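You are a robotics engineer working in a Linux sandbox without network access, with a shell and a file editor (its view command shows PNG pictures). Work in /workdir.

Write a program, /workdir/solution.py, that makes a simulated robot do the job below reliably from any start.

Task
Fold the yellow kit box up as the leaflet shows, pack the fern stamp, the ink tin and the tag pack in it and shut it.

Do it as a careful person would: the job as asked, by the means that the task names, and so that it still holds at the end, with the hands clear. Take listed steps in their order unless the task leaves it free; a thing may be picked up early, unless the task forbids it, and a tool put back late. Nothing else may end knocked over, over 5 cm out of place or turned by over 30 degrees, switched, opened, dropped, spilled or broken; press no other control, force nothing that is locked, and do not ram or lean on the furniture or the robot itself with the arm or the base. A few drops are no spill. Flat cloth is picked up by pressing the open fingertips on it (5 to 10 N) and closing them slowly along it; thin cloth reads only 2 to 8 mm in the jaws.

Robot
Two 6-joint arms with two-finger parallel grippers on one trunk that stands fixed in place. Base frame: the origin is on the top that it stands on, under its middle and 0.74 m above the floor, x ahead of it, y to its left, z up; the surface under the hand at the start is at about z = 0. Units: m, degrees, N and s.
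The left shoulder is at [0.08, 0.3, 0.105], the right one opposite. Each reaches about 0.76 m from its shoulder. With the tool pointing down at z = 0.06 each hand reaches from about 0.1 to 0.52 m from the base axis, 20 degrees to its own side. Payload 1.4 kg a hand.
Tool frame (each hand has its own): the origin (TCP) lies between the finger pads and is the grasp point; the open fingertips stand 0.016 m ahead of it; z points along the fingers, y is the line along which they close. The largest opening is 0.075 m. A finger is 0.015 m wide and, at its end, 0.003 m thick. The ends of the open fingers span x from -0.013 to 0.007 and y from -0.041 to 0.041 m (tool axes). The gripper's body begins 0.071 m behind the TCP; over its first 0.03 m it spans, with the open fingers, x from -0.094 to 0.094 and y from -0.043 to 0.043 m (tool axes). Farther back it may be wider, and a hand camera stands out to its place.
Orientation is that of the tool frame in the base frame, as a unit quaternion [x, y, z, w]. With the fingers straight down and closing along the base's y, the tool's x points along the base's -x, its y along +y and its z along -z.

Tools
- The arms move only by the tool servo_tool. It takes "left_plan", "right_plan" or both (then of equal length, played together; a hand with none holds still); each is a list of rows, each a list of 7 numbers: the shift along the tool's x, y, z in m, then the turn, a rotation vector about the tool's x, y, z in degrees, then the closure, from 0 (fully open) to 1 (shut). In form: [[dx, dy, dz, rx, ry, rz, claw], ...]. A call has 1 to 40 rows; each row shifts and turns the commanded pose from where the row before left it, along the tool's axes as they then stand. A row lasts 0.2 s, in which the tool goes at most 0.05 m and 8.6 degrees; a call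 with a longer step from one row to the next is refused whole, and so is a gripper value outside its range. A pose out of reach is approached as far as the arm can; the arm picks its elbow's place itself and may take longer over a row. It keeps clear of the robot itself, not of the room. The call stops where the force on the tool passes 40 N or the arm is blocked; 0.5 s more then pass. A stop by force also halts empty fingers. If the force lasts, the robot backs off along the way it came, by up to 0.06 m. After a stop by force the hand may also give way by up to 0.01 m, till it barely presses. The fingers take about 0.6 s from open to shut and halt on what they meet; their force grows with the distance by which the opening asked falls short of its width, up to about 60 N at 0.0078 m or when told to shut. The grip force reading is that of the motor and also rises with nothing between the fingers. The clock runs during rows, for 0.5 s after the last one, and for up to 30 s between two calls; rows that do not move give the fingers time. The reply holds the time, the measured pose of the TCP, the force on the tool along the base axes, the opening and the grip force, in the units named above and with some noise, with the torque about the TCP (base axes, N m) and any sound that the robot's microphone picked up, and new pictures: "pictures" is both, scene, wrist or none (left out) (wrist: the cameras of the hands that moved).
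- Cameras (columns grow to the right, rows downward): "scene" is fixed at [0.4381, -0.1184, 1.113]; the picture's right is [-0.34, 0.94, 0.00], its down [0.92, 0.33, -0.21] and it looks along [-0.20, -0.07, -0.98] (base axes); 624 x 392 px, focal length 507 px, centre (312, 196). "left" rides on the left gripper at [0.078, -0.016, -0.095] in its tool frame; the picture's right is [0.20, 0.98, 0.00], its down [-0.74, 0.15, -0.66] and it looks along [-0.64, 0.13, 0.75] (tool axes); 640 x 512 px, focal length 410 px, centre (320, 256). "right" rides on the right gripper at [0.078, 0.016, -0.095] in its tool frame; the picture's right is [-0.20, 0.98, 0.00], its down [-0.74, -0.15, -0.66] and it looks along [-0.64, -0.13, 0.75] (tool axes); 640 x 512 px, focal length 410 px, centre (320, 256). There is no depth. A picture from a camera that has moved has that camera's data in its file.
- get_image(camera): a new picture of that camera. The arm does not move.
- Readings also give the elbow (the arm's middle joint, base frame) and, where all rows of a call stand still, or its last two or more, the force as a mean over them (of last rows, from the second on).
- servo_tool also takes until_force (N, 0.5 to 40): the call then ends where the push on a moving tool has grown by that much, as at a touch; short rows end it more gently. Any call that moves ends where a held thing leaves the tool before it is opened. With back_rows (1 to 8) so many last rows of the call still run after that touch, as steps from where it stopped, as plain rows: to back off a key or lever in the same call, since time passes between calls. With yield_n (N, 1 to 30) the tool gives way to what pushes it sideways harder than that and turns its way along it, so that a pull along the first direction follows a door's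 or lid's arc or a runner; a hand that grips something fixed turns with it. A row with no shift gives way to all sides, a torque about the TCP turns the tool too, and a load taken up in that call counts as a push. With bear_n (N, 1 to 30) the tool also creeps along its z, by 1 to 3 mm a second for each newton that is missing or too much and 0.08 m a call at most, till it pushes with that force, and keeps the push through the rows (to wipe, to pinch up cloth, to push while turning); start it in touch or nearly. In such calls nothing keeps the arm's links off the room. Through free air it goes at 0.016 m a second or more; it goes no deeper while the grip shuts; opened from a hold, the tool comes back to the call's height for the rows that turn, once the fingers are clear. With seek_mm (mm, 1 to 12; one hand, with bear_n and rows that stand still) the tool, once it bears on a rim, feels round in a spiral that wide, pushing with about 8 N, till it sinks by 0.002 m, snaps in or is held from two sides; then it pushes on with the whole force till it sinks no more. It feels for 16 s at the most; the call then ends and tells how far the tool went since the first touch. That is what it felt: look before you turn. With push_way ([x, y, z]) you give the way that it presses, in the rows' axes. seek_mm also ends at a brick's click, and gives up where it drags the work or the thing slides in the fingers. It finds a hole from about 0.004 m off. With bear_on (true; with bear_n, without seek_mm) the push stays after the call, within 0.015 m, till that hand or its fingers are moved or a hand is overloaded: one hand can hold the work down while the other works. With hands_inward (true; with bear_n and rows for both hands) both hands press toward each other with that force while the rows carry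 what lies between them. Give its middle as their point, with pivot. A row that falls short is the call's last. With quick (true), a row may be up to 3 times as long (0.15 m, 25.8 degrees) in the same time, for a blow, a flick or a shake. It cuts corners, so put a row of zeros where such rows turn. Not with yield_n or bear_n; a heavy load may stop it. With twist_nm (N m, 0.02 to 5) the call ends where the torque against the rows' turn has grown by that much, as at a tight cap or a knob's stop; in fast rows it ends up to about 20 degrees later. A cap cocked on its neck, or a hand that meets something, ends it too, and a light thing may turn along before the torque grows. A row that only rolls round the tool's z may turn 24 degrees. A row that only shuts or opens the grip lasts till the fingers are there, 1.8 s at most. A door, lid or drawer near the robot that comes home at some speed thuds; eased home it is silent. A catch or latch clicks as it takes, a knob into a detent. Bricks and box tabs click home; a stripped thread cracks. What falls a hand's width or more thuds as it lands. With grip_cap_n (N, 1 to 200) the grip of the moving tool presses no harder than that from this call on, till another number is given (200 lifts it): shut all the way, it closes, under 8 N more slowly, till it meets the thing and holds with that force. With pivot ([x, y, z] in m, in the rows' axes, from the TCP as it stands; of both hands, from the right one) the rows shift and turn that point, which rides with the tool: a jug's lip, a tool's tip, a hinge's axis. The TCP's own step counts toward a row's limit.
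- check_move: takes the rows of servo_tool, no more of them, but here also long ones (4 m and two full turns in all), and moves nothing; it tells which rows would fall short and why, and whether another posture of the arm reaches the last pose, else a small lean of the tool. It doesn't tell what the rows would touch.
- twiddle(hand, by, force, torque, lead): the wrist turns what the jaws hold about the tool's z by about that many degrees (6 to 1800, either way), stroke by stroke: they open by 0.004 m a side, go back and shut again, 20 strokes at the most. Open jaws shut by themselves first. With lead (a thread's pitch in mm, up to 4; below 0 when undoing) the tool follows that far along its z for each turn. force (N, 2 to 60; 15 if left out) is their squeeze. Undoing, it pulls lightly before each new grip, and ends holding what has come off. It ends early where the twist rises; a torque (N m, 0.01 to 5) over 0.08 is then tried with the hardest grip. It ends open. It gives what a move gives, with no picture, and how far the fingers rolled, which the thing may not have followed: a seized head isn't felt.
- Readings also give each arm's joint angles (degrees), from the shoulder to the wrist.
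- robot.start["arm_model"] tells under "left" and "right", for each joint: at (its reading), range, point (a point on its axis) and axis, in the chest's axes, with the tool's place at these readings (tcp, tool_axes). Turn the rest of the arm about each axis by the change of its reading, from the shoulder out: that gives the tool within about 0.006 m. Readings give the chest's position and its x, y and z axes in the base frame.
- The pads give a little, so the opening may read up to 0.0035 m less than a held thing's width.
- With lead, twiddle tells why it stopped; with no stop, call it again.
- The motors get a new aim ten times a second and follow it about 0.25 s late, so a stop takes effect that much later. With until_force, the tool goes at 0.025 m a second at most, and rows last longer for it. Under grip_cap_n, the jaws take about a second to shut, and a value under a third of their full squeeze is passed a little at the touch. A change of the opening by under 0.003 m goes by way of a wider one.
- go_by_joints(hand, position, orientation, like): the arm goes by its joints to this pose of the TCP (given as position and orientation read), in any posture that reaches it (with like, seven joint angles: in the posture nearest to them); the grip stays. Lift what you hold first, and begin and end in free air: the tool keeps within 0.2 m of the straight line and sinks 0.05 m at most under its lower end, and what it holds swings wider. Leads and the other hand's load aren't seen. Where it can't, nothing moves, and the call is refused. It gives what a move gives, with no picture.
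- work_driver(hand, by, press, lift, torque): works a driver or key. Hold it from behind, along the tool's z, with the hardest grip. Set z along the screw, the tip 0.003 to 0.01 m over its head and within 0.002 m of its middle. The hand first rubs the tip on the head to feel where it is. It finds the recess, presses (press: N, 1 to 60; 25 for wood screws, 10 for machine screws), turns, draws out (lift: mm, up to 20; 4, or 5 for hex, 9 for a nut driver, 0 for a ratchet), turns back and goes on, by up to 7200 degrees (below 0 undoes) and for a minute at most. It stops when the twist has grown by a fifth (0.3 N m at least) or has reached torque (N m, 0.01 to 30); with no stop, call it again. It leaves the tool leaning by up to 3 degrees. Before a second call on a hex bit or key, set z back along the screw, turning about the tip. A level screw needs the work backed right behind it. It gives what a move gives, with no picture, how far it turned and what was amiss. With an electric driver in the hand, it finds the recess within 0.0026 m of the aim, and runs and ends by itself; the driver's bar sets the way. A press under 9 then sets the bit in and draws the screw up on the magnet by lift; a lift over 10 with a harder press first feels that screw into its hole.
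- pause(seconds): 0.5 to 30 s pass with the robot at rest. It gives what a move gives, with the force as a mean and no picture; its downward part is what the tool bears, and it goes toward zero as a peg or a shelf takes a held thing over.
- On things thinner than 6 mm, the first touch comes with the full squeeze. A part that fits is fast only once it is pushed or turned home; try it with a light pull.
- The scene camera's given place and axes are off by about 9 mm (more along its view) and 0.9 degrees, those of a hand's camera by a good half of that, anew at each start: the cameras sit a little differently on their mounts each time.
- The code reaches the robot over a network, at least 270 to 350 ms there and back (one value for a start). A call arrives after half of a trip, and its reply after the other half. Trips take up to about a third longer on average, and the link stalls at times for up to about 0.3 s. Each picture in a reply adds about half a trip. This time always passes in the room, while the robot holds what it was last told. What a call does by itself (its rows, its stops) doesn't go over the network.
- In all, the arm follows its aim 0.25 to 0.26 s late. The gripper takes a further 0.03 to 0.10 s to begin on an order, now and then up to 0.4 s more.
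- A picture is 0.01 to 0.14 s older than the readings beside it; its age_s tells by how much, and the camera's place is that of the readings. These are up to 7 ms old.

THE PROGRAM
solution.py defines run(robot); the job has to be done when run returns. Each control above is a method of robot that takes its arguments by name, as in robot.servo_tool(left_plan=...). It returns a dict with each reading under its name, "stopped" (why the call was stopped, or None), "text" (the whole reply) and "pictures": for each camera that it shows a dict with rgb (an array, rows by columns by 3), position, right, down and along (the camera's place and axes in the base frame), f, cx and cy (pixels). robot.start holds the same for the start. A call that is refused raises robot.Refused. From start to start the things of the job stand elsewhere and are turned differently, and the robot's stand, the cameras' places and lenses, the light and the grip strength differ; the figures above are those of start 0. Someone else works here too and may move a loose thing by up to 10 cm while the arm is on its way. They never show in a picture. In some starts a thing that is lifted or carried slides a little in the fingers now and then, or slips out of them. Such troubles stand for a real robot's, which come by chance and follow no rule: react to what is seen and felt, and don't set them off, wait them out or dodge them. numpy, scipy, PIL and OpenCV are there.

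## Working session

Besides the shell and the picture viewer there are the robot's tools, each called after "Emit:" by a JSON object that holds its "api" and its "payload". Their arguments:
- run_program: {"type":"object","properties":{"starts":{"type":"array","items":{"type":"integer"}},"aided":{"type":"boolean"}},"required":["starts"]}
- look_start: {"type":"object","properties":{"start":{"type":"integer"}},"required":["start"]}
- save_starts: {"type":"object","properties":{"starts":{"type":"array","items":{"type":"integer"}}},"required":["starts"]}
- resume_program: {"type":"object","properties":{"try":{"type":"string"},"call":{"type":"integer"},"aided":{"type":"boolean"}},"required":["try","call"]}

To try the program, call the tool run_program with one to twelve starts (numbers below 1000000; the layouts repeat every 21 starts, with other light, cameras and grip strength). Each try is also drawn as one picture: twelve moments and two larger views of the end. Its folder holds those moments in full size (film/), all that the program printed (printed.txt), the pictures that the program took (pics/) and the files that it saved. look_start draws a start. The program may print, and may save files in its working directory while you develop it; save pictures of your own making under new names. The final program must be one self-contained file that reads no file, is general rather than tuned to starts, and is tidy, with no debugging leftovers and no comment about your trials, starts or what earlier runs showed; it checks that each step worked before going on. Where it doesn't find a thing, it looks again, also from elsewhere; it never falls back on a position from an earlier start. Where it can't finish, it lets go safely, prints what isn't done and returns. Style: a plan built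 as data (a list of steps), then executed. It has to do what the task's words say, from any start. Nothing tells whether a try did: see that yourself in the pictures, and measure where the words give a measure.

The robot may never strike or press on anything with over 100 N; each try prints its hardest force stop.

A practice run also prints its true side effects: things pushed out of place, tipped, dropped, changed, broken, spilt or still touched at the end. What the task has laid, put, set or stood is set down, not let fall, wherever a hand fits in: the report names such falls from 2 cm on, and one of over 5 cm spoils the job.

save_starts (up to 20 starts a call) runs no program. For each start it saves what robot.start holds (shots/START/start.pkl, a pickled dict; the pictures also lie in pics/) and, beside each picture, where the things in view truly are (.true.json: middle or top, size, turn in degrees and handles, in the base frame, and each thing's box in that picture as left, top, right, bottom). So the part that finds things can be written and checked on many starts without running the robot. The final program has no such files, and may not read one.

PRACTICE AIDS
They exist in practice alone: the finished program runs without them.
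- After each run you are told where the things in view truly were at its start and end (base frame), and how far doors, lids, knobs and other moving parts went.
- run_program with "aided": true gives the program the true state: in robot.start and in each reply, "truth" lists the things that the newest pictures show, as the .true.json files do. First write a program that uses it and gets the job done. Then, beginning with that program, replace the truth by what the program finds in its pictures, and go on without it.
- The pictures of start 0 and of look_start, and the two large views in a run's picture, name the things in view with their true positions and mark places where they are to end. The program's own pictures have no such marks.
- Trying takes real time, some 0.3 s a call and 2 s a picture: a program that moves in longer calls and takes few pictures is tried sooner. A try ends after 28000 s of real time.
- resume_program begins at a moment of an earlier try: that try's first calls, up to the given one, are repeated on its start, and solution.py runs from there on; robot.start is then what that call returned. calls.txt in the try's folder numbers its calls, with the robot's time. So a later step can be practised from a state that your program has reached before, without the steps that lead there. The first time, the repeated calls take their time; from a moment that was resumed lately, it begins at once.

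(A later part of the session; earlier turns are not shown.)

View /workdir/v/s0.png

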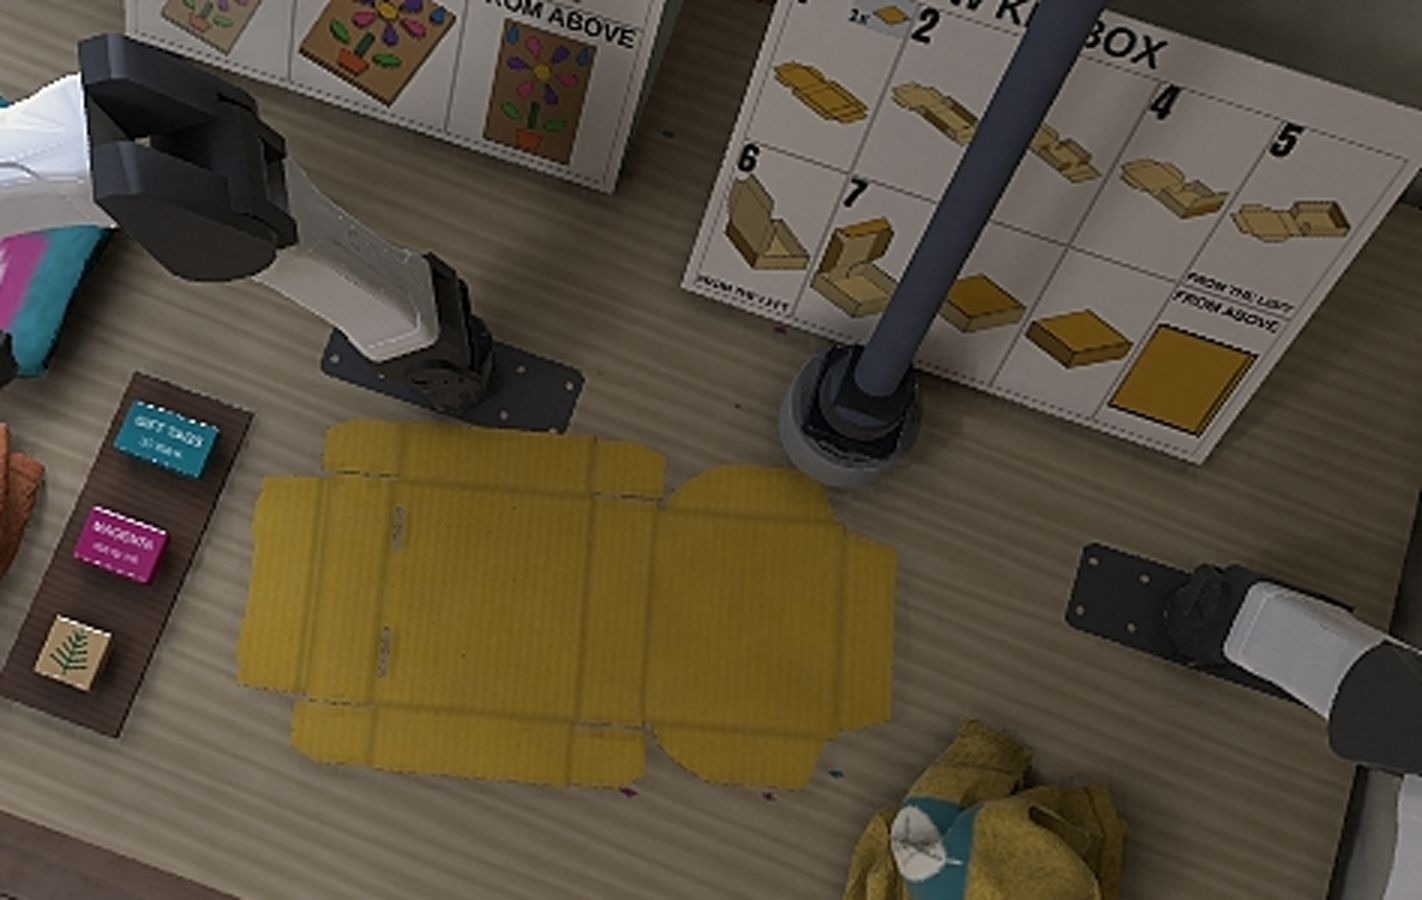

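View /workdir/v/all0.png

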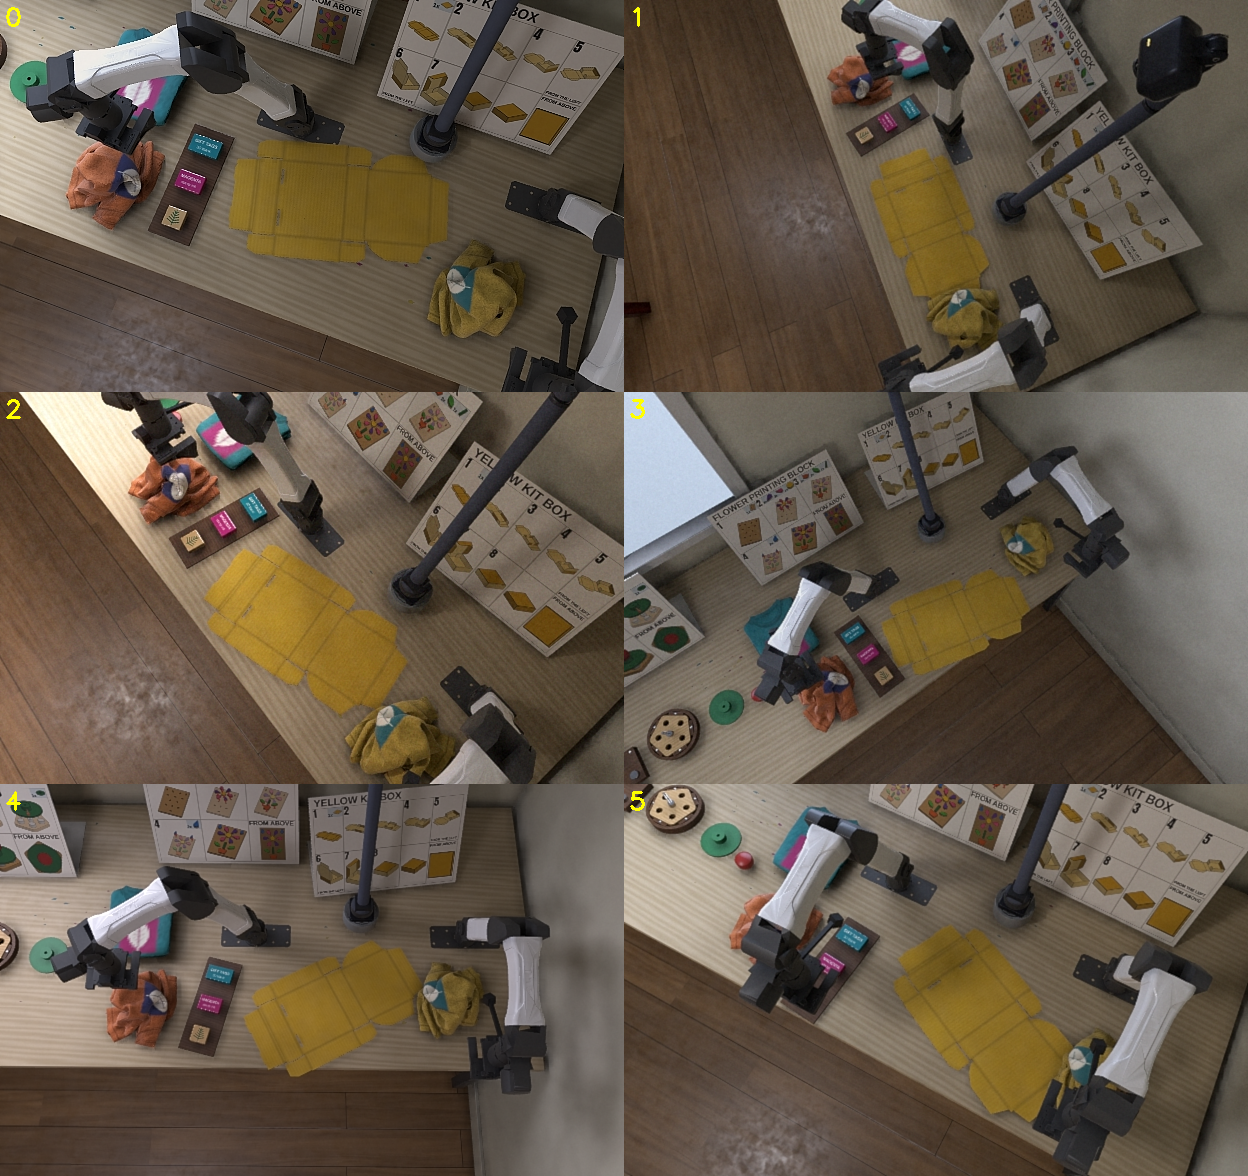

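View /workdir/v/all6.png

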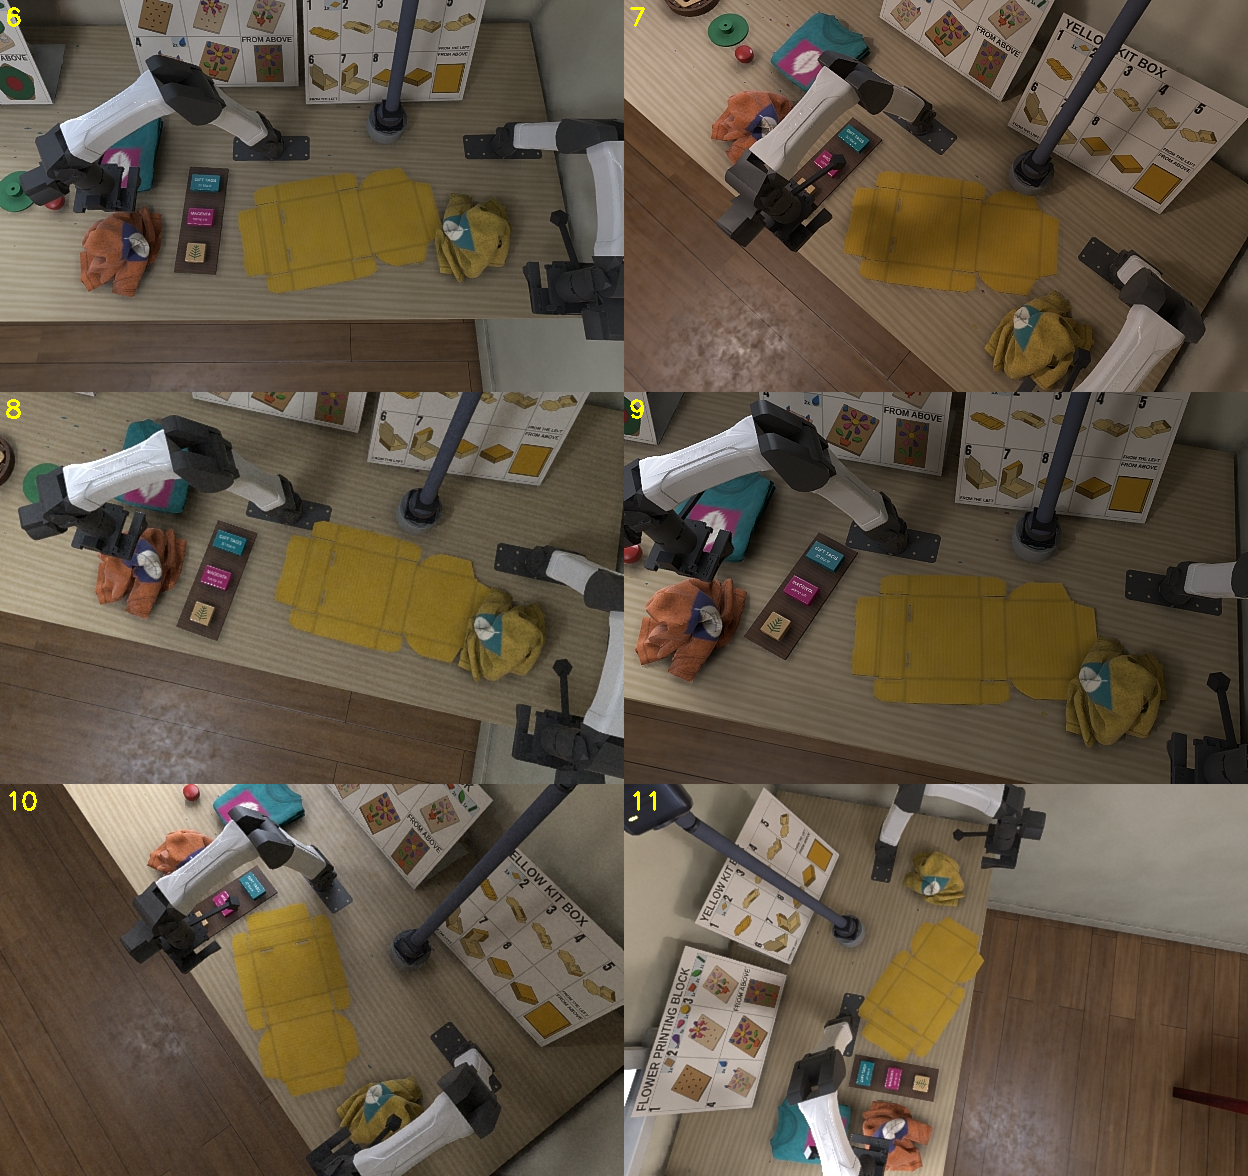

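View /workdir/v/all12.png

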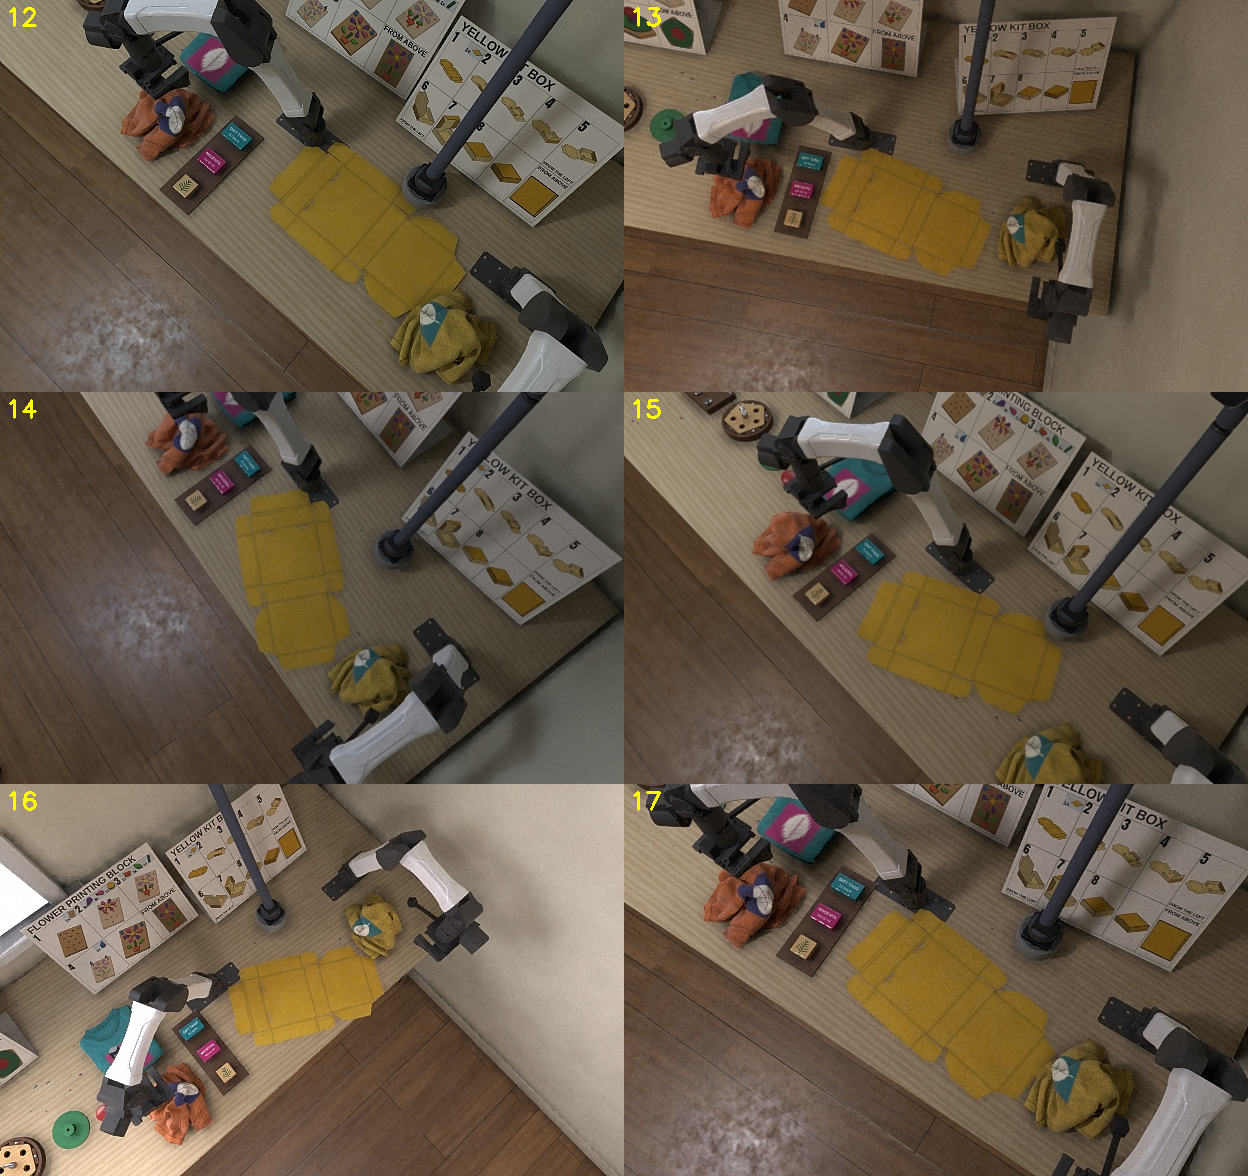

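View /workdir/v/all18.png

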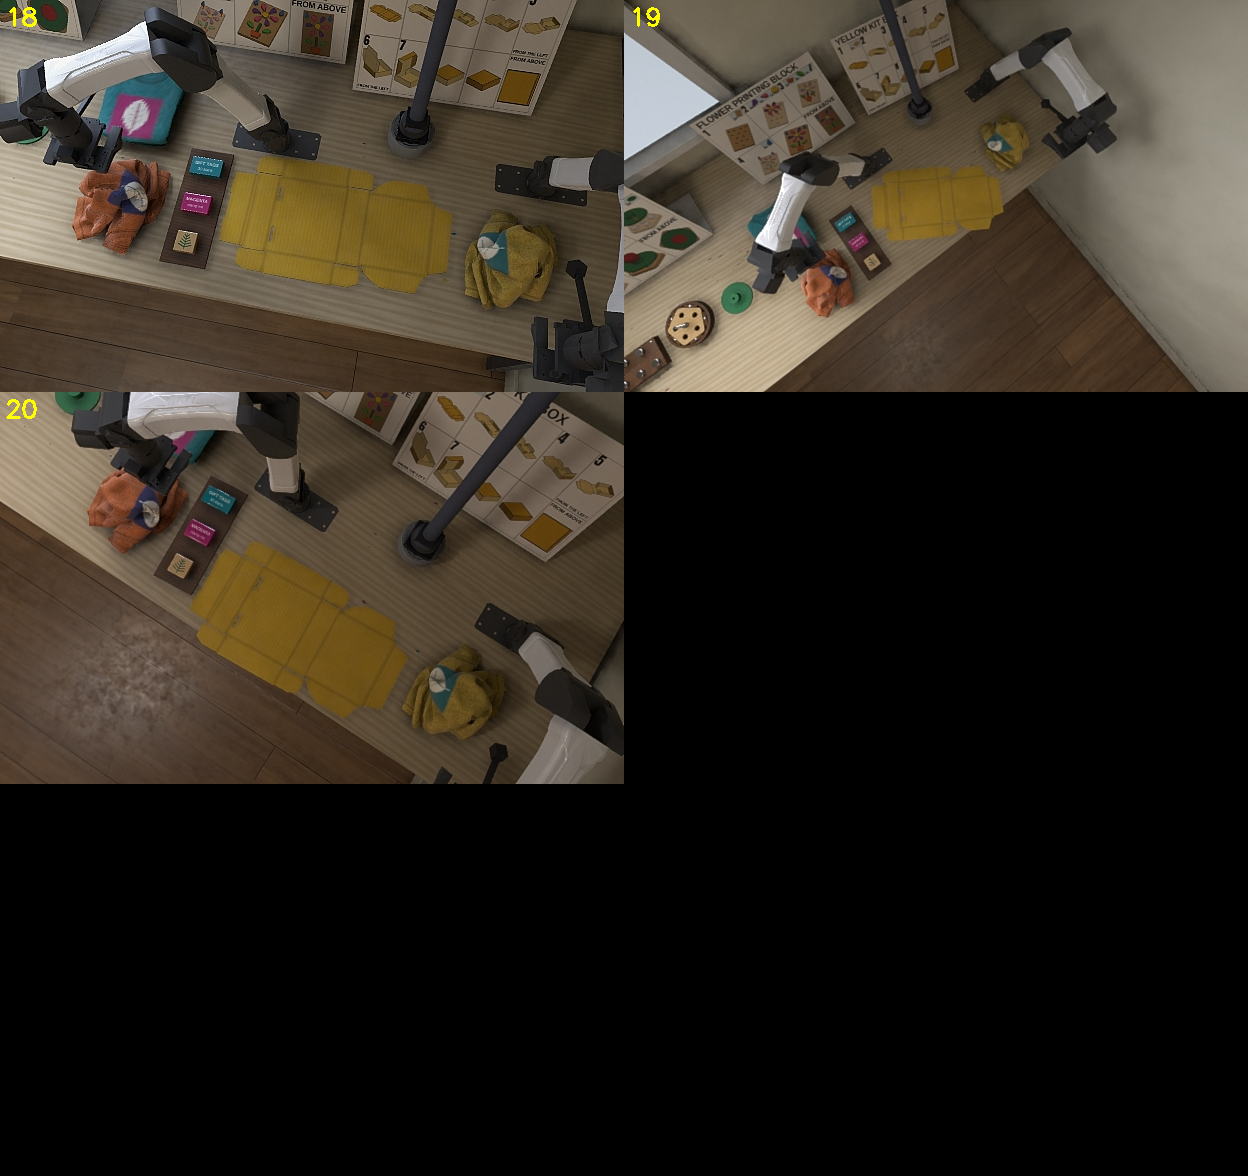

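```bash
cd /workdir; python3 -c "
import json,numpy as np,glob,collections
P=collections.defaultdict(list)
others=collections.defaultdict(list)
for s in range(40):
  T0=json.load(open(f'shots/{s}/pics/000_scene.true.json'))['things']
  b=[t for t in T0 if t['name']=='yellow kit box'][0]
  for c in ('scene','left','right'):
    T=json.load(open(f'shots/{s}/pics/000_{c}.true.json'))['things']
    a=np.radians(b['yaw']);R=np.array([[np.cos(a),-np.sin(a),0],[np.sin(a),np.cos(a),0],[0,0,1]]);o=np.array(b['centre']);o[2]=0
    for t in T:
        if 'pivot' in t and 'yellow' in t['name']:
            P[t['name']].append(np.concatenate([R.T@(np.array(t['centre'])-o),R.T@(np.array(t['pivot'])-o),R.T@np.array(t['axis'])/1000,R.T@(np.array(t.get('handles',[[np.nan]*3])[0])-o),np.array(t['shut_open'])/1000,[t['now']/1000]]))
        else: others[t['name']].append((s,t))
np.set_printoptions(precision=1,suppress=True,linewidth=200)
for k,v in sorted(P.items()): print(k[15:].ljust(18),len(v),np.mean(v,0)*1000)
for k,v in others.items(): print(k,len(v),v[0])
for s,t in others['yellow t-shirt']: print(s,t['centre'],t['corners'])
" | head -90; python3 -c "import mujoco; print(mujoco.__version__)"; python3 -c "import matplotlib; print(matplotlib.__version__)"; python3 -c "import scipy,cv2,numpy; print(scipy.__version__,cv2.__version__,numpy.__version__)"
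```

```text
back wall          9 [  0.2 100.4   2.    0.3  76.    2.    1.    0.    0.    nan   nan   nan  90.    0.    0.7]
front wall         24 [  -0.1 -101.1    2.    -0.2  -76.9    2.    -1.     0.     0.     nan    nan    nan   90.     0.     0. ]
inner wall         93 [  -0.1 -155.2    2.    -0.1 -131.4    2.    -1.     0.     0.    -0.  -170.8    2.    90.     0.     0. ]
left back ear      6 [-109.   100.4    2.  -110.2   73.1    2.     1.    -0.     0.   -99.9  120.4    2.    90.     0.     0. ]
left front ear     30 [-110.4 -102.6    2.  -111.3  -73.6    2.    -1.    -0.     0.  -100.5 -125.7    2.    90.     0.     0. ]
left lid wing      45 [-100.2  199.2    2.5  -81.7  196.3    2.5   -0.     1.     0.  -113.8  210.3    2.5   90.     0.     0. ]
left side          6 [-111.    -0.2    2.   -87.1    0.2    2.     0.     1.     0.     nan    nan    nan   90.     0.     0. ]
lid                84 [ -0.  196.1   2.4  -0.1 124.6   2.    1.    0.    0.    nan   nan   nan  90.    0.    0.2]
lid flap           102 [  0.1 287.2   2.8   0.1 267.7   2.7   1.    0.    0.    0.2 299.6   2.9  90.    0.    0. ]
right back ear     54 [110.4 100.4   2.  111.1  73.4   2.    1.    0.    0.  105.9 120.8   2.   90.    0.    0. ]
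right front ear    24 [ 110.5 -102.8    2.   111.4  -73.3    2.    -1.     0.     0.   106.2 -125.6    2.    90.     0.     0. ]
right lid wing     99 [100.3 199.3   2.4  81.7 196.3   2.4   0.   -1.   -0.  113.7 210.5   2.4  90.    0.    0. ]
right side         12 [110.4  -0.2   2.   86.6  -0.4   2.   -0.   -1.    0.    nan   nan   nan  90.    0.    0. ]
wall top           63 [  -0.1 -128.2    2.    -0.2 -124.7    2.    -1.     0.     0.     nan    nan    nan   90.     0.     0. ]
yellow kit box 120 (0, {'name': 'yellow kit box', 'centre': [0.222, -0.215, 0.002], 'size': [0.173, 0.153, 0.003], 'yaw': 14.0, 'tilt': 0, 'foot_top_z': [0.0, 0.003], 'box': [274, 160, 348, 241]})
fern stamp 120 (0, {'name': 'fern stamp', 'centre': [0.366, -0.485, 0.015], 'size': [0.044, 0.044, 0.018], 'yaw': 89.0, 'tilt': 0, 'foot_top_z': [0.006, 0.024], 'box': [162, 205, 188, 231]})
yellow kit box inside 120 (0, {'name': 'yellow kit box inside', 'top': [0.222, -0.214, 0.003], 'size': [0.146, 0.116], 'yaw': 14.0})
ink tin 120 (0, {'name': 'ink tin', 'centre': [0.278, -0.484, 0.015], 'size': [0.062, 0.042, 0.017], 'yaw': 89.0, 'tilt': 0, 'foot_top_z': [0.006, 0.023], 'box': [174, 169, 207, 195]})
tag pack 120 (0, {'name': 'tag pack', 'centre': [0.19, -0.483, 0.015], 'size': [0.07, 0.04, 0.017], 'yaw': 89.0, 'tilt': 0, 'foot_top_z': [0.006, 0.023], 'box': [188, 134, 224, 161]})
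orange t-shirt 114 (0, {'name': 'orange t-shirt', 'centre': [0.325, -0.644, 0.032], 'corners': [[0.436, -0.61, 0.004], [0.239, -0.567, 0.005], [0.258, -0.72, 0.005], [0.425, -0.719, 0.003]], 'top_z': 0.112, 'own_corners': [[0.293, -0.622, 0.001], [0.293, -0.642, 0.003], [0.341, -0.734, 0.001], [0.261, -0.582, 0.006]], 'lies_open': 0.21, 'neck': [0.436, -0.61, 0.004], 'box': [66, 141, 165, 230]})
folded teal t-shirt 159 (0, {'name': 'folded teal t-shirt', 'centre': [0.075, -0.675, 0.031], 'size': [0.189, 0.229, 0.021], 'yaw': 91.0, 'tilt': 0, 'foot_top_z': [0.021, 0.042], 'box': [116, 28, 187, 126]})
yellow t-shirt 120 (0, {'name': 'yellow t-shirt', 'centre': [0.3, 0.184, 0.032], 'corners': [[0.367, 0.26, 0.005], [0.2, 0.259, 0.003], [0.189, 0.15, 0.004], [0.386, 0.107, 0.005]], 'top_z': 0.112, 'own_corners': [[0.332, 0.162, 0.001], [0.332, 0.182, 0.003], [0.284, 0.274, 0.001], [0.364, 0.122, 0.006]], 'lies_open': 0.21, 'neck': [0.189, 0.15, 0.004], 'box': [427, 239, 526, 338]})
goods board 120 (0, {'name': 'goods board', 'centre': [0.278, -0.484, 0.003], 'size': [0.1, 0.27, 0.006], 'yaw': 89.0, 'tilt': 0, 'foot_top_z': [0.0, 0.006], 'box': [148, 123, 235, 246]})
baren cover 66 (0, {'name': 'baren cover', 'centre': [0.175, -0.935, 0.011], 'size': [0.108, 0.108, 0.022], 'yaw': 90.0, 'tilt': 0, 'foot_top_z': [0.0, 0.022], 'box': [10, 61, 47, 103]})
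baren knob 90 (2, {'name': 'baren knob', 'centre': [0.155, -0.78, 0.017], 'size': [0.046, 0.046, 0.033], 'yaw': -90.0, 'tilt': 0, 'foot_top_z': [0.0, 0.033], 'box': [173, 19, 183, 30]})
0 [0.3, 0.184, 0.032] [[0.367, 0.26, 0.005], [0.2, 0.259, 0.003], [0.189, 0.15, 0.004], [0.386, 0.107, 0.005]]
0 [0.3, 0.184, 0.032] [[0.367, 0.26, 0.005], [0.2, 0.259, 0.003], [0.189, 0.15, 0.004], [0.386, 0.107, 0.005]]
0 [0.3, 0.184, 0.032] [[0.367, 0.26, 0.005], [0.2, 0.259, 0.003], [0.189, 0.15, 0.004], [0.386, 0.107, 0.005]]
1 [0.25, 0.234, 0.032] [[0.317, 0.31, 0.005], [0.15, 0.309, 0.003], [0.139, 0.2, 0.004], [0.336, 0.156, 0.004]]
1 [0.25, 0.234, 0.032] [[0.317, 0.31, 0.005], [0.15, 0.309, 0.003], [0.139, 0.2, 0.004], [0.336, 0.156, 0.004]]
1 [0.25, 0.234, 0.032] [[0.317, 0.31, 0.005], [0.15, 0.309, 0.003], [0.139, 0.2, 0.004], [0.336, 0.156, 0.004]]
2 [0.25, 0.234, 0.032] [[0.317, 0.31, 0.005], [0.15, 0.309, 0.003], [0.139, 0.2, 0.004], [0.336, 0.157, 0.005]]
2 [0.25, 0.234, 0.032] [[0.317, 0.31, 0.005], [0.15, 0.309, 0.003], [0.139, 0.2, 0.004], [0.336, 0.157, 0.005]]
2 [0.25, 0.234, 0.032] [[0.317, 0.31, 0.005], [0.15, 0.309, 0.003], [0.139, 0.2, 0.004], [0.336, 0.157, 0.005]]
3 [0.25, 0.234, 0.032] [[0.317, 0.31, 0.005], [0.15, 0.309, 0.003], [0.139, 0.2, 0.004], [0.336, 0.157, 0.005]]
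3 [0.25, 0.234, 0.032] [[0.317, 0.31, 0.005], [0.15, 0.309, 0.003], [0.139, 0.2, 0.004], [0.336, 0.157, 0.005]]
3 [0.25, 0.234, 0.032] [[0.317, 0.31, 0.005], [0.15, 0.309, 0.003], [0.139, 0.2, 0.004], [0.336, 0.157, 0.005]]
4 [0.25, 0.234, 0.032] [[0.317, 0.31, 0.005], [0.15, 0.309, 0.003], [0.139, 0.2, 0.004], [0.336, 0.157, 0.005]]
4 [0.25, 0.234, 0.032] [[0.317, 0.31, 0.005], [0.15, 0.309, 0.003], [0.139, 0.2, 0.004], [0.336, 0.157, 0.005]]
4 [0.25, 0.234, 0.032] [[0.317, 0.31, 0.005], [0.15, 0.309, 0.003], [0.139, 0.2, 0.004], [0.336, 0.157, 0.005]]
5 [0.3, 0.334, 0.033] [[0.367, 0.41, 0.005], [0.2, 0.409, 0.003], [0.189, 0.3, 0.004], [0.384, 0.258, 0.01]]
5 [0.3, 0.334, 0.033] [[0.367, 0.41, 0.005], [0.2, 0.409, 0.003], [0.189, 0.3, 0.004], [0.384, 0.258, 0.01]]
5 [0.3, 0.334, 0.033] [[0.367, 0.41, 0.005], [0.2, 0.409, 0.003], [0.189, 0.3, 0.004], [0.384, 0.258, 0.01]]
6 [0.3, 0.184, 0.032] [[0.367, 0.26, 0.005], [0.2, 0.259, 0.003], [0.189, 0.15, 0.004], [0.386, 0.107, 0.005]]
6 [0.3, 0.184, 0.032] [[0.367, 0.26, 0.005], [0.2, 0.259, 0.003], [0.189, 0.15, 0.004], [0.386, 0.107, 0.005]]
6 [0.3, 0.184, 0.032] [[0.367, 0.26, 0.005], [0.2, 0.259, 0.003], [0.189, 0.15, 0.004], [0.386, 0.107, 0.005]]
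7 [0.3, 0.234, 0.032] [[0.367, 0.31, 0.005], [0.2, 0.309, 0.003], [0.189, 0.2, 0.004], [0.386, 0.157, 0.005]]
7 [0.3, 0.234, 0.032] [[0.367, 0.31, 0.005], [0.2, 0.309, 0.003], [0.189, 0.2, 0.004], [0.386, 0.157, 0.005]]
7 [0.3, 0.234, 0.032] [[0.367, 0.31, 0.005], [0.2, 0.309, 0.003], [0.189, 0.2, 0.004], [0.386, 0.157, 0.005]]
8 [0.25, 0.234, 0.033] [[0.317, 0.31, 0.005], [0.15, 0.309, 0.003], [0.137, 0.201, 0.008], [0.332, 0.155, 0.007]]
8 [0.25, 0.234, 0.033] [[0.317, 0.31, 0.005], [0.15, 0.309, 0.003], [0.137, 0.201, 0.008], [0.332, 0.155, 0.007]]
8 [0.25, 0.234, 0.033] [[0.317, 0.31, 0.005], [0.15, 0.309, 0.003], [0.137, 0.201, 0.008], [0.332, 0.155, 0.007]]
9 [0.3, 0.184, 0.032] [[0.373, 0.25, 0.005], [0.23, 0.281, 0.009], [0.188, 0.151, 0.007], [0.387, 0.107, 0.005]]
9 [0.3, 0.184, 0.032] [[0.373, 0.25, 0.005], [0.23, 0.281, 0.009], [0.188, 0.151, 0.007], [0.387, 0.107, 0.005]]
9 [0.3, 0.184, 0.032] [[0.373, 0.25, 0.005], [0.23, 0.281, 0.009], [0.188, 0.151, 0.007], [0.387, 0.107, 0.005]]
10 [0.3, 0.284, 0.032] [[0.367, 0.36, 0.005], [0.2, 0.359, 0.003], [0.189, 0.25, 0.004], [0.386, 0.207, 0.005]]
10 [0.3, 0.284, 0.032] [[0.367, 0.36, 0.005], [0.2, 0.359, 0.003], [0.189, 0.25, 0.004], [0.386, 0.207, 0.005]]
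10 [0.3, 0.284, 0.032] [[0.367, 0.36, 0.005], [0.2, 0.359, 0.003], [0.189, 0.25, 0.004], [0.386, 0.207, 0.005]]
11 [0.25, 0.234, 0.032] [[0.317, 0.31, 0.005], [0.15, 0.309, 0.003], [0.139, 0.2, 0.004], [0.336, 0.157, 0.005]]
11 [0.25, 0.234, 0.032] [[0.317, 0.31, 0.005], [0.15, 0.309, 0.003], [0.139, 0.2, 0.004], [0.336, 0.157, 0.005]]
11 [0.25, 0.234, 0.032] [[0.317, 0.31, 0.005], [0.15, 0.309, 0.003], [0.139, 0.2, 0.004], [0.336, 0.157, 0.005]]
12 [0.25, 0.234, 0.032] [[0.317, 0.31, 0.005], [0.15, 0.309, 0.003], [0.138, 0.2, 0.004], [0.336, 0.157, 0.005]]
12 [0.25, 0.234, 0.032] [[0.317, 0.31, 0.005], [0.15, 0.309, 0.003], [0.138, 0.2, 0.004], [0.336, 0.157, 0.005]]
12 [0.25, 0.234, 0.032] [[0.317, 0.31, 0.005], [0.15, 0.309, 0.003], [0.138, 0.2, 0.004], [0.336, 0.157, 0.005]]
13 [0.25, 0.234, 0.032] [[0.317, 0.31, 0.005], [0.15, 0.309, 0.003], [0.139, 0.2, 0.004], [0.336, 0.157, 0.005]]
13 [0.25, 0.234, 0.032] [[0.317, 0.31, 0.005], [0.15, 0.309, 0.003], [0.139, 0.2, 0.004], [0.336, 0.157, 0.005]]
13 [0.25, 0.234, 0.032] [[0.317, 0.31, 0.005], [0.15, 0.309, 0.003], [0.139, 0.2, 0.004], [0.336, 0.157, 0.005]]
14 [0.25, 0.234, 0.032] [[0.317, 0.31, 0.005], [0.15, 0.309, 0.003], [0.139, 0.2, 0.004], [0.336, 0.157, 0.005]]
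14 [0.25, 0.234, 0.032] [[0.317, 0.31, 0.005], [0.15, 0.309, 0.003], [0.139, 0.2, 0.004], [0.336, 0.157, 0.005]]
14 [0.25, 0.234, 0.032] [[0.317, 0.31, 0.005], [0.15, 0.309, 0.003], [0.139, 0.2, 0.004], [0.336, 0.157, 0.005]]
15 [0.3, 0.184, 0.032] [[0.367, 0.26, 0.005], [0.2, 0.259, 0.003], [0.189, 0.15, 0.004], [0.386, 0.107, 0.005]]
15 [0.3, 0.184, 0.032] [[0.367, 0.26, 0.005], [0.2, 0.259, 0.003], [0.189, 0.15, 0.004], [0.386, 0.107, 0.005]]
15 [0.3, 0.184, 0.032] [[0.367, 0.26, 0.005], [0.2, 0.259, 0.003], [0.189, 0.15, 0.004], [0.386, 0.107, 0.005]]
16 [0.25, 0.234, 0.032] [[0.317, 0.31, 0.005], [0.15, 0.309, 0.003], [0.139, 0.2, 0.004], [0.336, 0.157, 0.006]]
16 [0.25, 0.234, 0.032] [[0.317, 0.31, 0.005], [0.15, 0.309, 0.003], [0.139, 0.2, 0.004], [0.336, 0.157, 0.006]]
16 [0.25, 0.234, 0.032] [[0.317, 0.31, 0.005], [0.15, 0.309, 0.003], [0.139, 0.2, 0.004], [0.336, 0.157, 0.006]]
17 [0.25, 0.234, 0.032] [[0.317, 0.31, 0.005], [0.15, 0.309, 0.003], [0.139, 0.2, 0.004], [0.336, 0.157, 0.005]]
17 [0.25, 0.234, 0.032] [[0.317, 0.31, 0.005], [0.15, 0.309, 0.003], [0.139, 0.2, 0.004], [0.336, 0.157, 0.005]]
17 [0.25, 0.234, 0.032] [[0.317, 0.31, 0.005], [0.15, 0.309, 0.003], [0.139, 0.2, 0.004], [0.336, 0.157, 0.005]]
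18 [0.25, 0.234, 0.032] [[0.317, 0.31, 0.005], [0.15, 0.309, 0.003], [0.139, 0.2, 0.004], [0.336, 0.157, 0.005]]
18 [0.25, 0.234, 0.032] [[0.317, 0.31, 0.005], [0.15, 0.309, 0.003], [0.139, 0.2, 0.004], [0.336, 0.157, 0.005]]
18 [0.25, 0.234, 0.032] [[0.317, 0.31, 0.005], [0.15, 0.309, 0.003], [0.139, 0.2, 0.004], [0.336, 0.157, 0.005]]
19 [0.3, 0.184, 0.032] [[0.367, 0.26, 0.005], [0.2, 0.259, 0.003], [0.189, 0.15, 0.004], [0.386, 0.107, 0.005]]
19 [0.3, 0.184, 0.032] [[0.367, 0.26, 0.005], [0.2, 0.259, 0.003], [0.189, 0.15, 0.004], [0.386, 0.107, 0.005]]
19 [0.3, 0.184, 0.032] [[0.367, 0.26, 0.005], [0.2, 0.259, 0.003], [0.189, 0.15, 0.004], [0.386, 0.107, 0.005]]
20 [0.25, 0.234, 0.032] [[0.317, 0.31, 0.005], [0.15, 0.309, 0.003], [0.139, 0.2, 0.004], [0.336, 0.157, 0.005]]
20 [0.25, 0.234, 0.032] [[0.317, 0.31, 0.005], [0.15, 0.309, 0.003], [0.139, 0.2, 0.004], [0.336, 0.157, 0.005]]
20 [0.25, 0.234, 0.032] [[0.317, 0.31, 0.005], [0.15, 0.309, 0.003], [0.139, 0.2, 0.004], [0.336, 0.157, 0.005]]
21 [0.3, 0.184, 0.032] [[0.367, 0.26, 0.005], [0.2, 0.259, 0.003], [0.189, 0.15, 0.004], [0.386, 0.107, 0.005]]
21 [0.3, 0.184, 0.032] [[0.367, 0.26, 0.005], [0.2, 0.259, 0.003], [0.189, 0.15, 0.004], [0.386, 0.107, 0.005]]
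3.10.0
1.16.1 4.12.0 2.3.5Traceback (most recent call last):
  File "<string>", line 1, in <module>
    import matplotlib; print(matplotlib.__version__)
    ^^^^^^^^^^^^^^^^^
ModuleNotFoundError: No module named 'matplotlib'
```

```bash
mkdir -p /workdir/dev; cd /workdir/dev; cat > kin.py <<'EOF'
import numpy as np, pickle
from scipy.spatial.transform import Rotation as Rot
from scipy.optimize import least_squares
D=pickle.load(open('/workdir/shots/0/start.pkl','rb'))
M=D['arm_model']; CH=np.array(D['chest position'])
IDX=[0,1,3,4,5,6]
def rod(a,t):
    K=np.array([[0,-a[2],a[1]],[a[2],0,-a[0]],[-a[1],a[0],0]]);return np.eye(3)+np.sin(t)*K+(1-np.cos(t))*K@K
def fk(h,q,full=False):
    m=M[h];R=np.eye(3);t=np.zeros(3);pts=[];axs=[]
    for k,i in enumerate(IDX):
        a=np.array(m['axis'][i]);a=a/np.linalg.norm(a);p=np.array(m['point'][i])
        pts.append(R@p+t+CH);axs.append(R@a)
        r=rod(a,np.radians(q[k]-m['at'][i]))
        t=t+R@(p-r@p);R=R@r
    P=R@np.array(m['tcp'])+t+CH; A=R@np.array(m['tool_axes']).T
    return (P,A,pts,axs) if full else (P,A)
def ik(h,P,A,q0=None):
    m=M[h];rg=np.array(m['range'])[IDX]
    if q0 is None:
        s=-1 if h=='left' else 1
        az=np.degrees(np.arctan2(P[1]+s*0.3,P[0]-0.06))
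        q0=np.array([s*az,20,70,50,90,0.])
    q=np.array(q0,float)
    for it in range(80):
        p,a,pts,axs=fk(h,q,True)
        e=np.concatenate([P-p,0.2*Rot.from_matrix(A@a.T).as_rotvec()])
        if np.linalg.norm(e)<1e-5:break
        J=np.array([np.concatenate([np.cross(x,p-c),0.2*x]) for c,x in zip(pts,axs)]).T
        d=np.degrees(np.linalg.solve(J.T@J+1e-5*np.eye(6),J.T@e))
        d*=min(1,20/np.abs(d).max())
        q=np.clip(q+d,rg[:,0],rg[:,1])
    return q,np.linalg.norm(e)
if __name__=='__main__':
    np.set_printoptions(precision=4,suppress=True)
    for h in M:
        print(h,fk(h,[0,0,90,0,90,0],True))
EOF
python3 kin.py
```

```text
left (array([0.5653, 0.3001, 0.385 ]), array([[ 0.    ,  0.0001,  1.    ],
       [-0.    ,  1.    , -0.0001],
       [-1.    , -0.0001,  0.    ]]), [array([0.06  , 0.3001, 0.0641]), array([0.08  , 0.3001, 0.105 ]), array([0.08  , 0.3001, 0.3691]), array([0.325 , 0.3001, 0.429 ]), array([0.399 , 0.3001, 0.4685]), array([0.4344, 0.3001, 0.429 ])], [array([ 0.,  0., -1.]), array([0.0001, 1.    , 0.    ]), array([0.0001, 1.    , 0.    ]), array([0.0001, 1.    , 0.    ]), array([ 0.0001, -0.    ,  1.    ]), array([-1.    ,  0.0001, -0.    ])])
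right (array([ 0.5654, -0.2999,  0.385 ]), array([[ 0.    ,  0.    ,  1.    ],
       [-0.0001,  1.    , -0.    ],
       [-1.    , -0.0001,  0.0001]]), [array([ 0.06  , -0.2999,  0.0641]), array([ 0.08  , -0.2999,  0.105 ]), array([ 0.08  , -0.2999,  0.369 ]), array([ 0.325 , -0.2999,  0.429 ]), array([ 0.399 , -0.2999,  0.4684]), array([ 0.4343, -0.2999,  0.429 ])], [array([0., 0., 1.]), array([0., 1., 0.]), array([ 0.,  1., -0.]), array([0., 1., 0.]), array([ 0.0001, -0.    , -1.    ]), array([ 1.    , -0.    ,  0.0001])])
```

```bash
cd /workdir; cat > solution.py <<'EOF'
import numpy as np, time, pickle
from scipy.spatial.transform import Rotation as Rot
np.set_printoptions(precision=4,suppress=True,linewidth=200)
def pose(r,h): return np.array(r[h+'_position']),Rot.from_quat(r[h+'_orientation']).as_matrix()
def rows(p,R,P,A,claw,v=0.03,w=8):
    rv=Rot.from_matrix(R.T@A).as_rotvec()
    n=int(max(1,np.ceil(np.linalg.norm(P-p)/v),np.ceil(np.degrees(np.linalg.norm(rv))/w)))
    out=[]
    for i in range(n):
        Ri=R@Rot.from_rotvec(rv*i/n).as_matrix()
        out.append([*map(float,Ri.T@(P-p)/n),*map(float,np.degrees(rv/n)),claw])
    return out
def frame(z,x):
    z=np.array(z,float);z/=np.linalg.norm(z);x=np.array(x,float);x-=z*(x@z);x/=np.linalg.norm(x)
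    return np.array([x,np.cross(z,x),z]).T
def run(robot):
    r=robot.start
    print([k for k in r]); print([t['name'] for t in r['truth']])
    print([a for a in dir(robot) if not a.startswith('_')])
    cmd={h:pose(r,h) for h in('left','right')}
    def go(h,P,A,claw=0,**k):
        P=np.array(P,float)
        t=time.time()
        r=robot.servo_tool(**{h+'_plan':rows(*cmd[h],P,A,claw)},**k)
        cmd[h]=(P,A)
        p,R=pose(r,h)
        print(h,P,'err',(p-P)*1000,np.degrees(Rot.from_matrix(R@A.T).as_rotvec()),r[h+'_contact_force'],r['stopped'],r['t'],time.time()-t)
        return r
    D=frame([0,0,-1],[-1,0,0])
    r=go('right',[0.25,-0.5,0.2],D); print(r['text'])
    r=go('right',[0.25,-0.2,0.2],D,pictures='both')
    for i in range(3): r=go('right',[0.25,-0.2,0.2],D)
    r=go('right',[0.25,-0.2,0.1],D,pictures='wrist')
    r=go('right',[0.3,-0.32,0.06],D,pictures='wrist')
    r=go('right',[0.25,-0.02,0.1],D,pictures='wrist')
    r=go('right',[0.25,-0.2,0.2],D,1,pictures='wrist')
    print(robot.check_move(right_plan=[[0,0,-0.5,0,0,0,0]]))
    r=go('left',[0.35,0.25,0.25],D)
    r=go('left',[0.15,0.1,0.25],frame([0,0,-1],[0,1,0]))
    r=go('left',[0.06,0.12,0.2],frame([-0.1,0,-1],[1,0,0]),pictures='both')
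    print(r['text'])
    r=go('left',[0.12,0.1,0.22],frame([-0.3,0,-1],[1,0,0]),pictures='wrist')
    r=go('left',[0.25,0.1,0.25],frame([0,0,-1],[0,1,0]))
    r=go('left',[0.25,-0.02,0.2],frame([0,-1,-0.8],[0,1,0]),pictures='wrist')
    r=go('right',[0.25,-0.2,0.2],frame([0,0,-1],[0,1,0]),0,pictures='wrist')
    robot.get_image(camera='left')
    r=go('right',[0.25,-0.2,0.2],frame([0,0,-1],[-1,0,0]),0)
    r=go('right',[0.25,-0.2,0.2],frame([0,0,-1],[0,-1,0]),1,pictures='wrist')
    r=robot.get_image(camera='left')
    print([k for k in r])
    r=go('right',[0.1,-0.1,0.22],frame([0,0,-1],[0,-1,0]))
    r=go('right',[0.06,-0.09,0.2],frame([-0.1,0,-1],[1,-0.3,0]),pictures='both')
EOF
```

```text
(no output)
```

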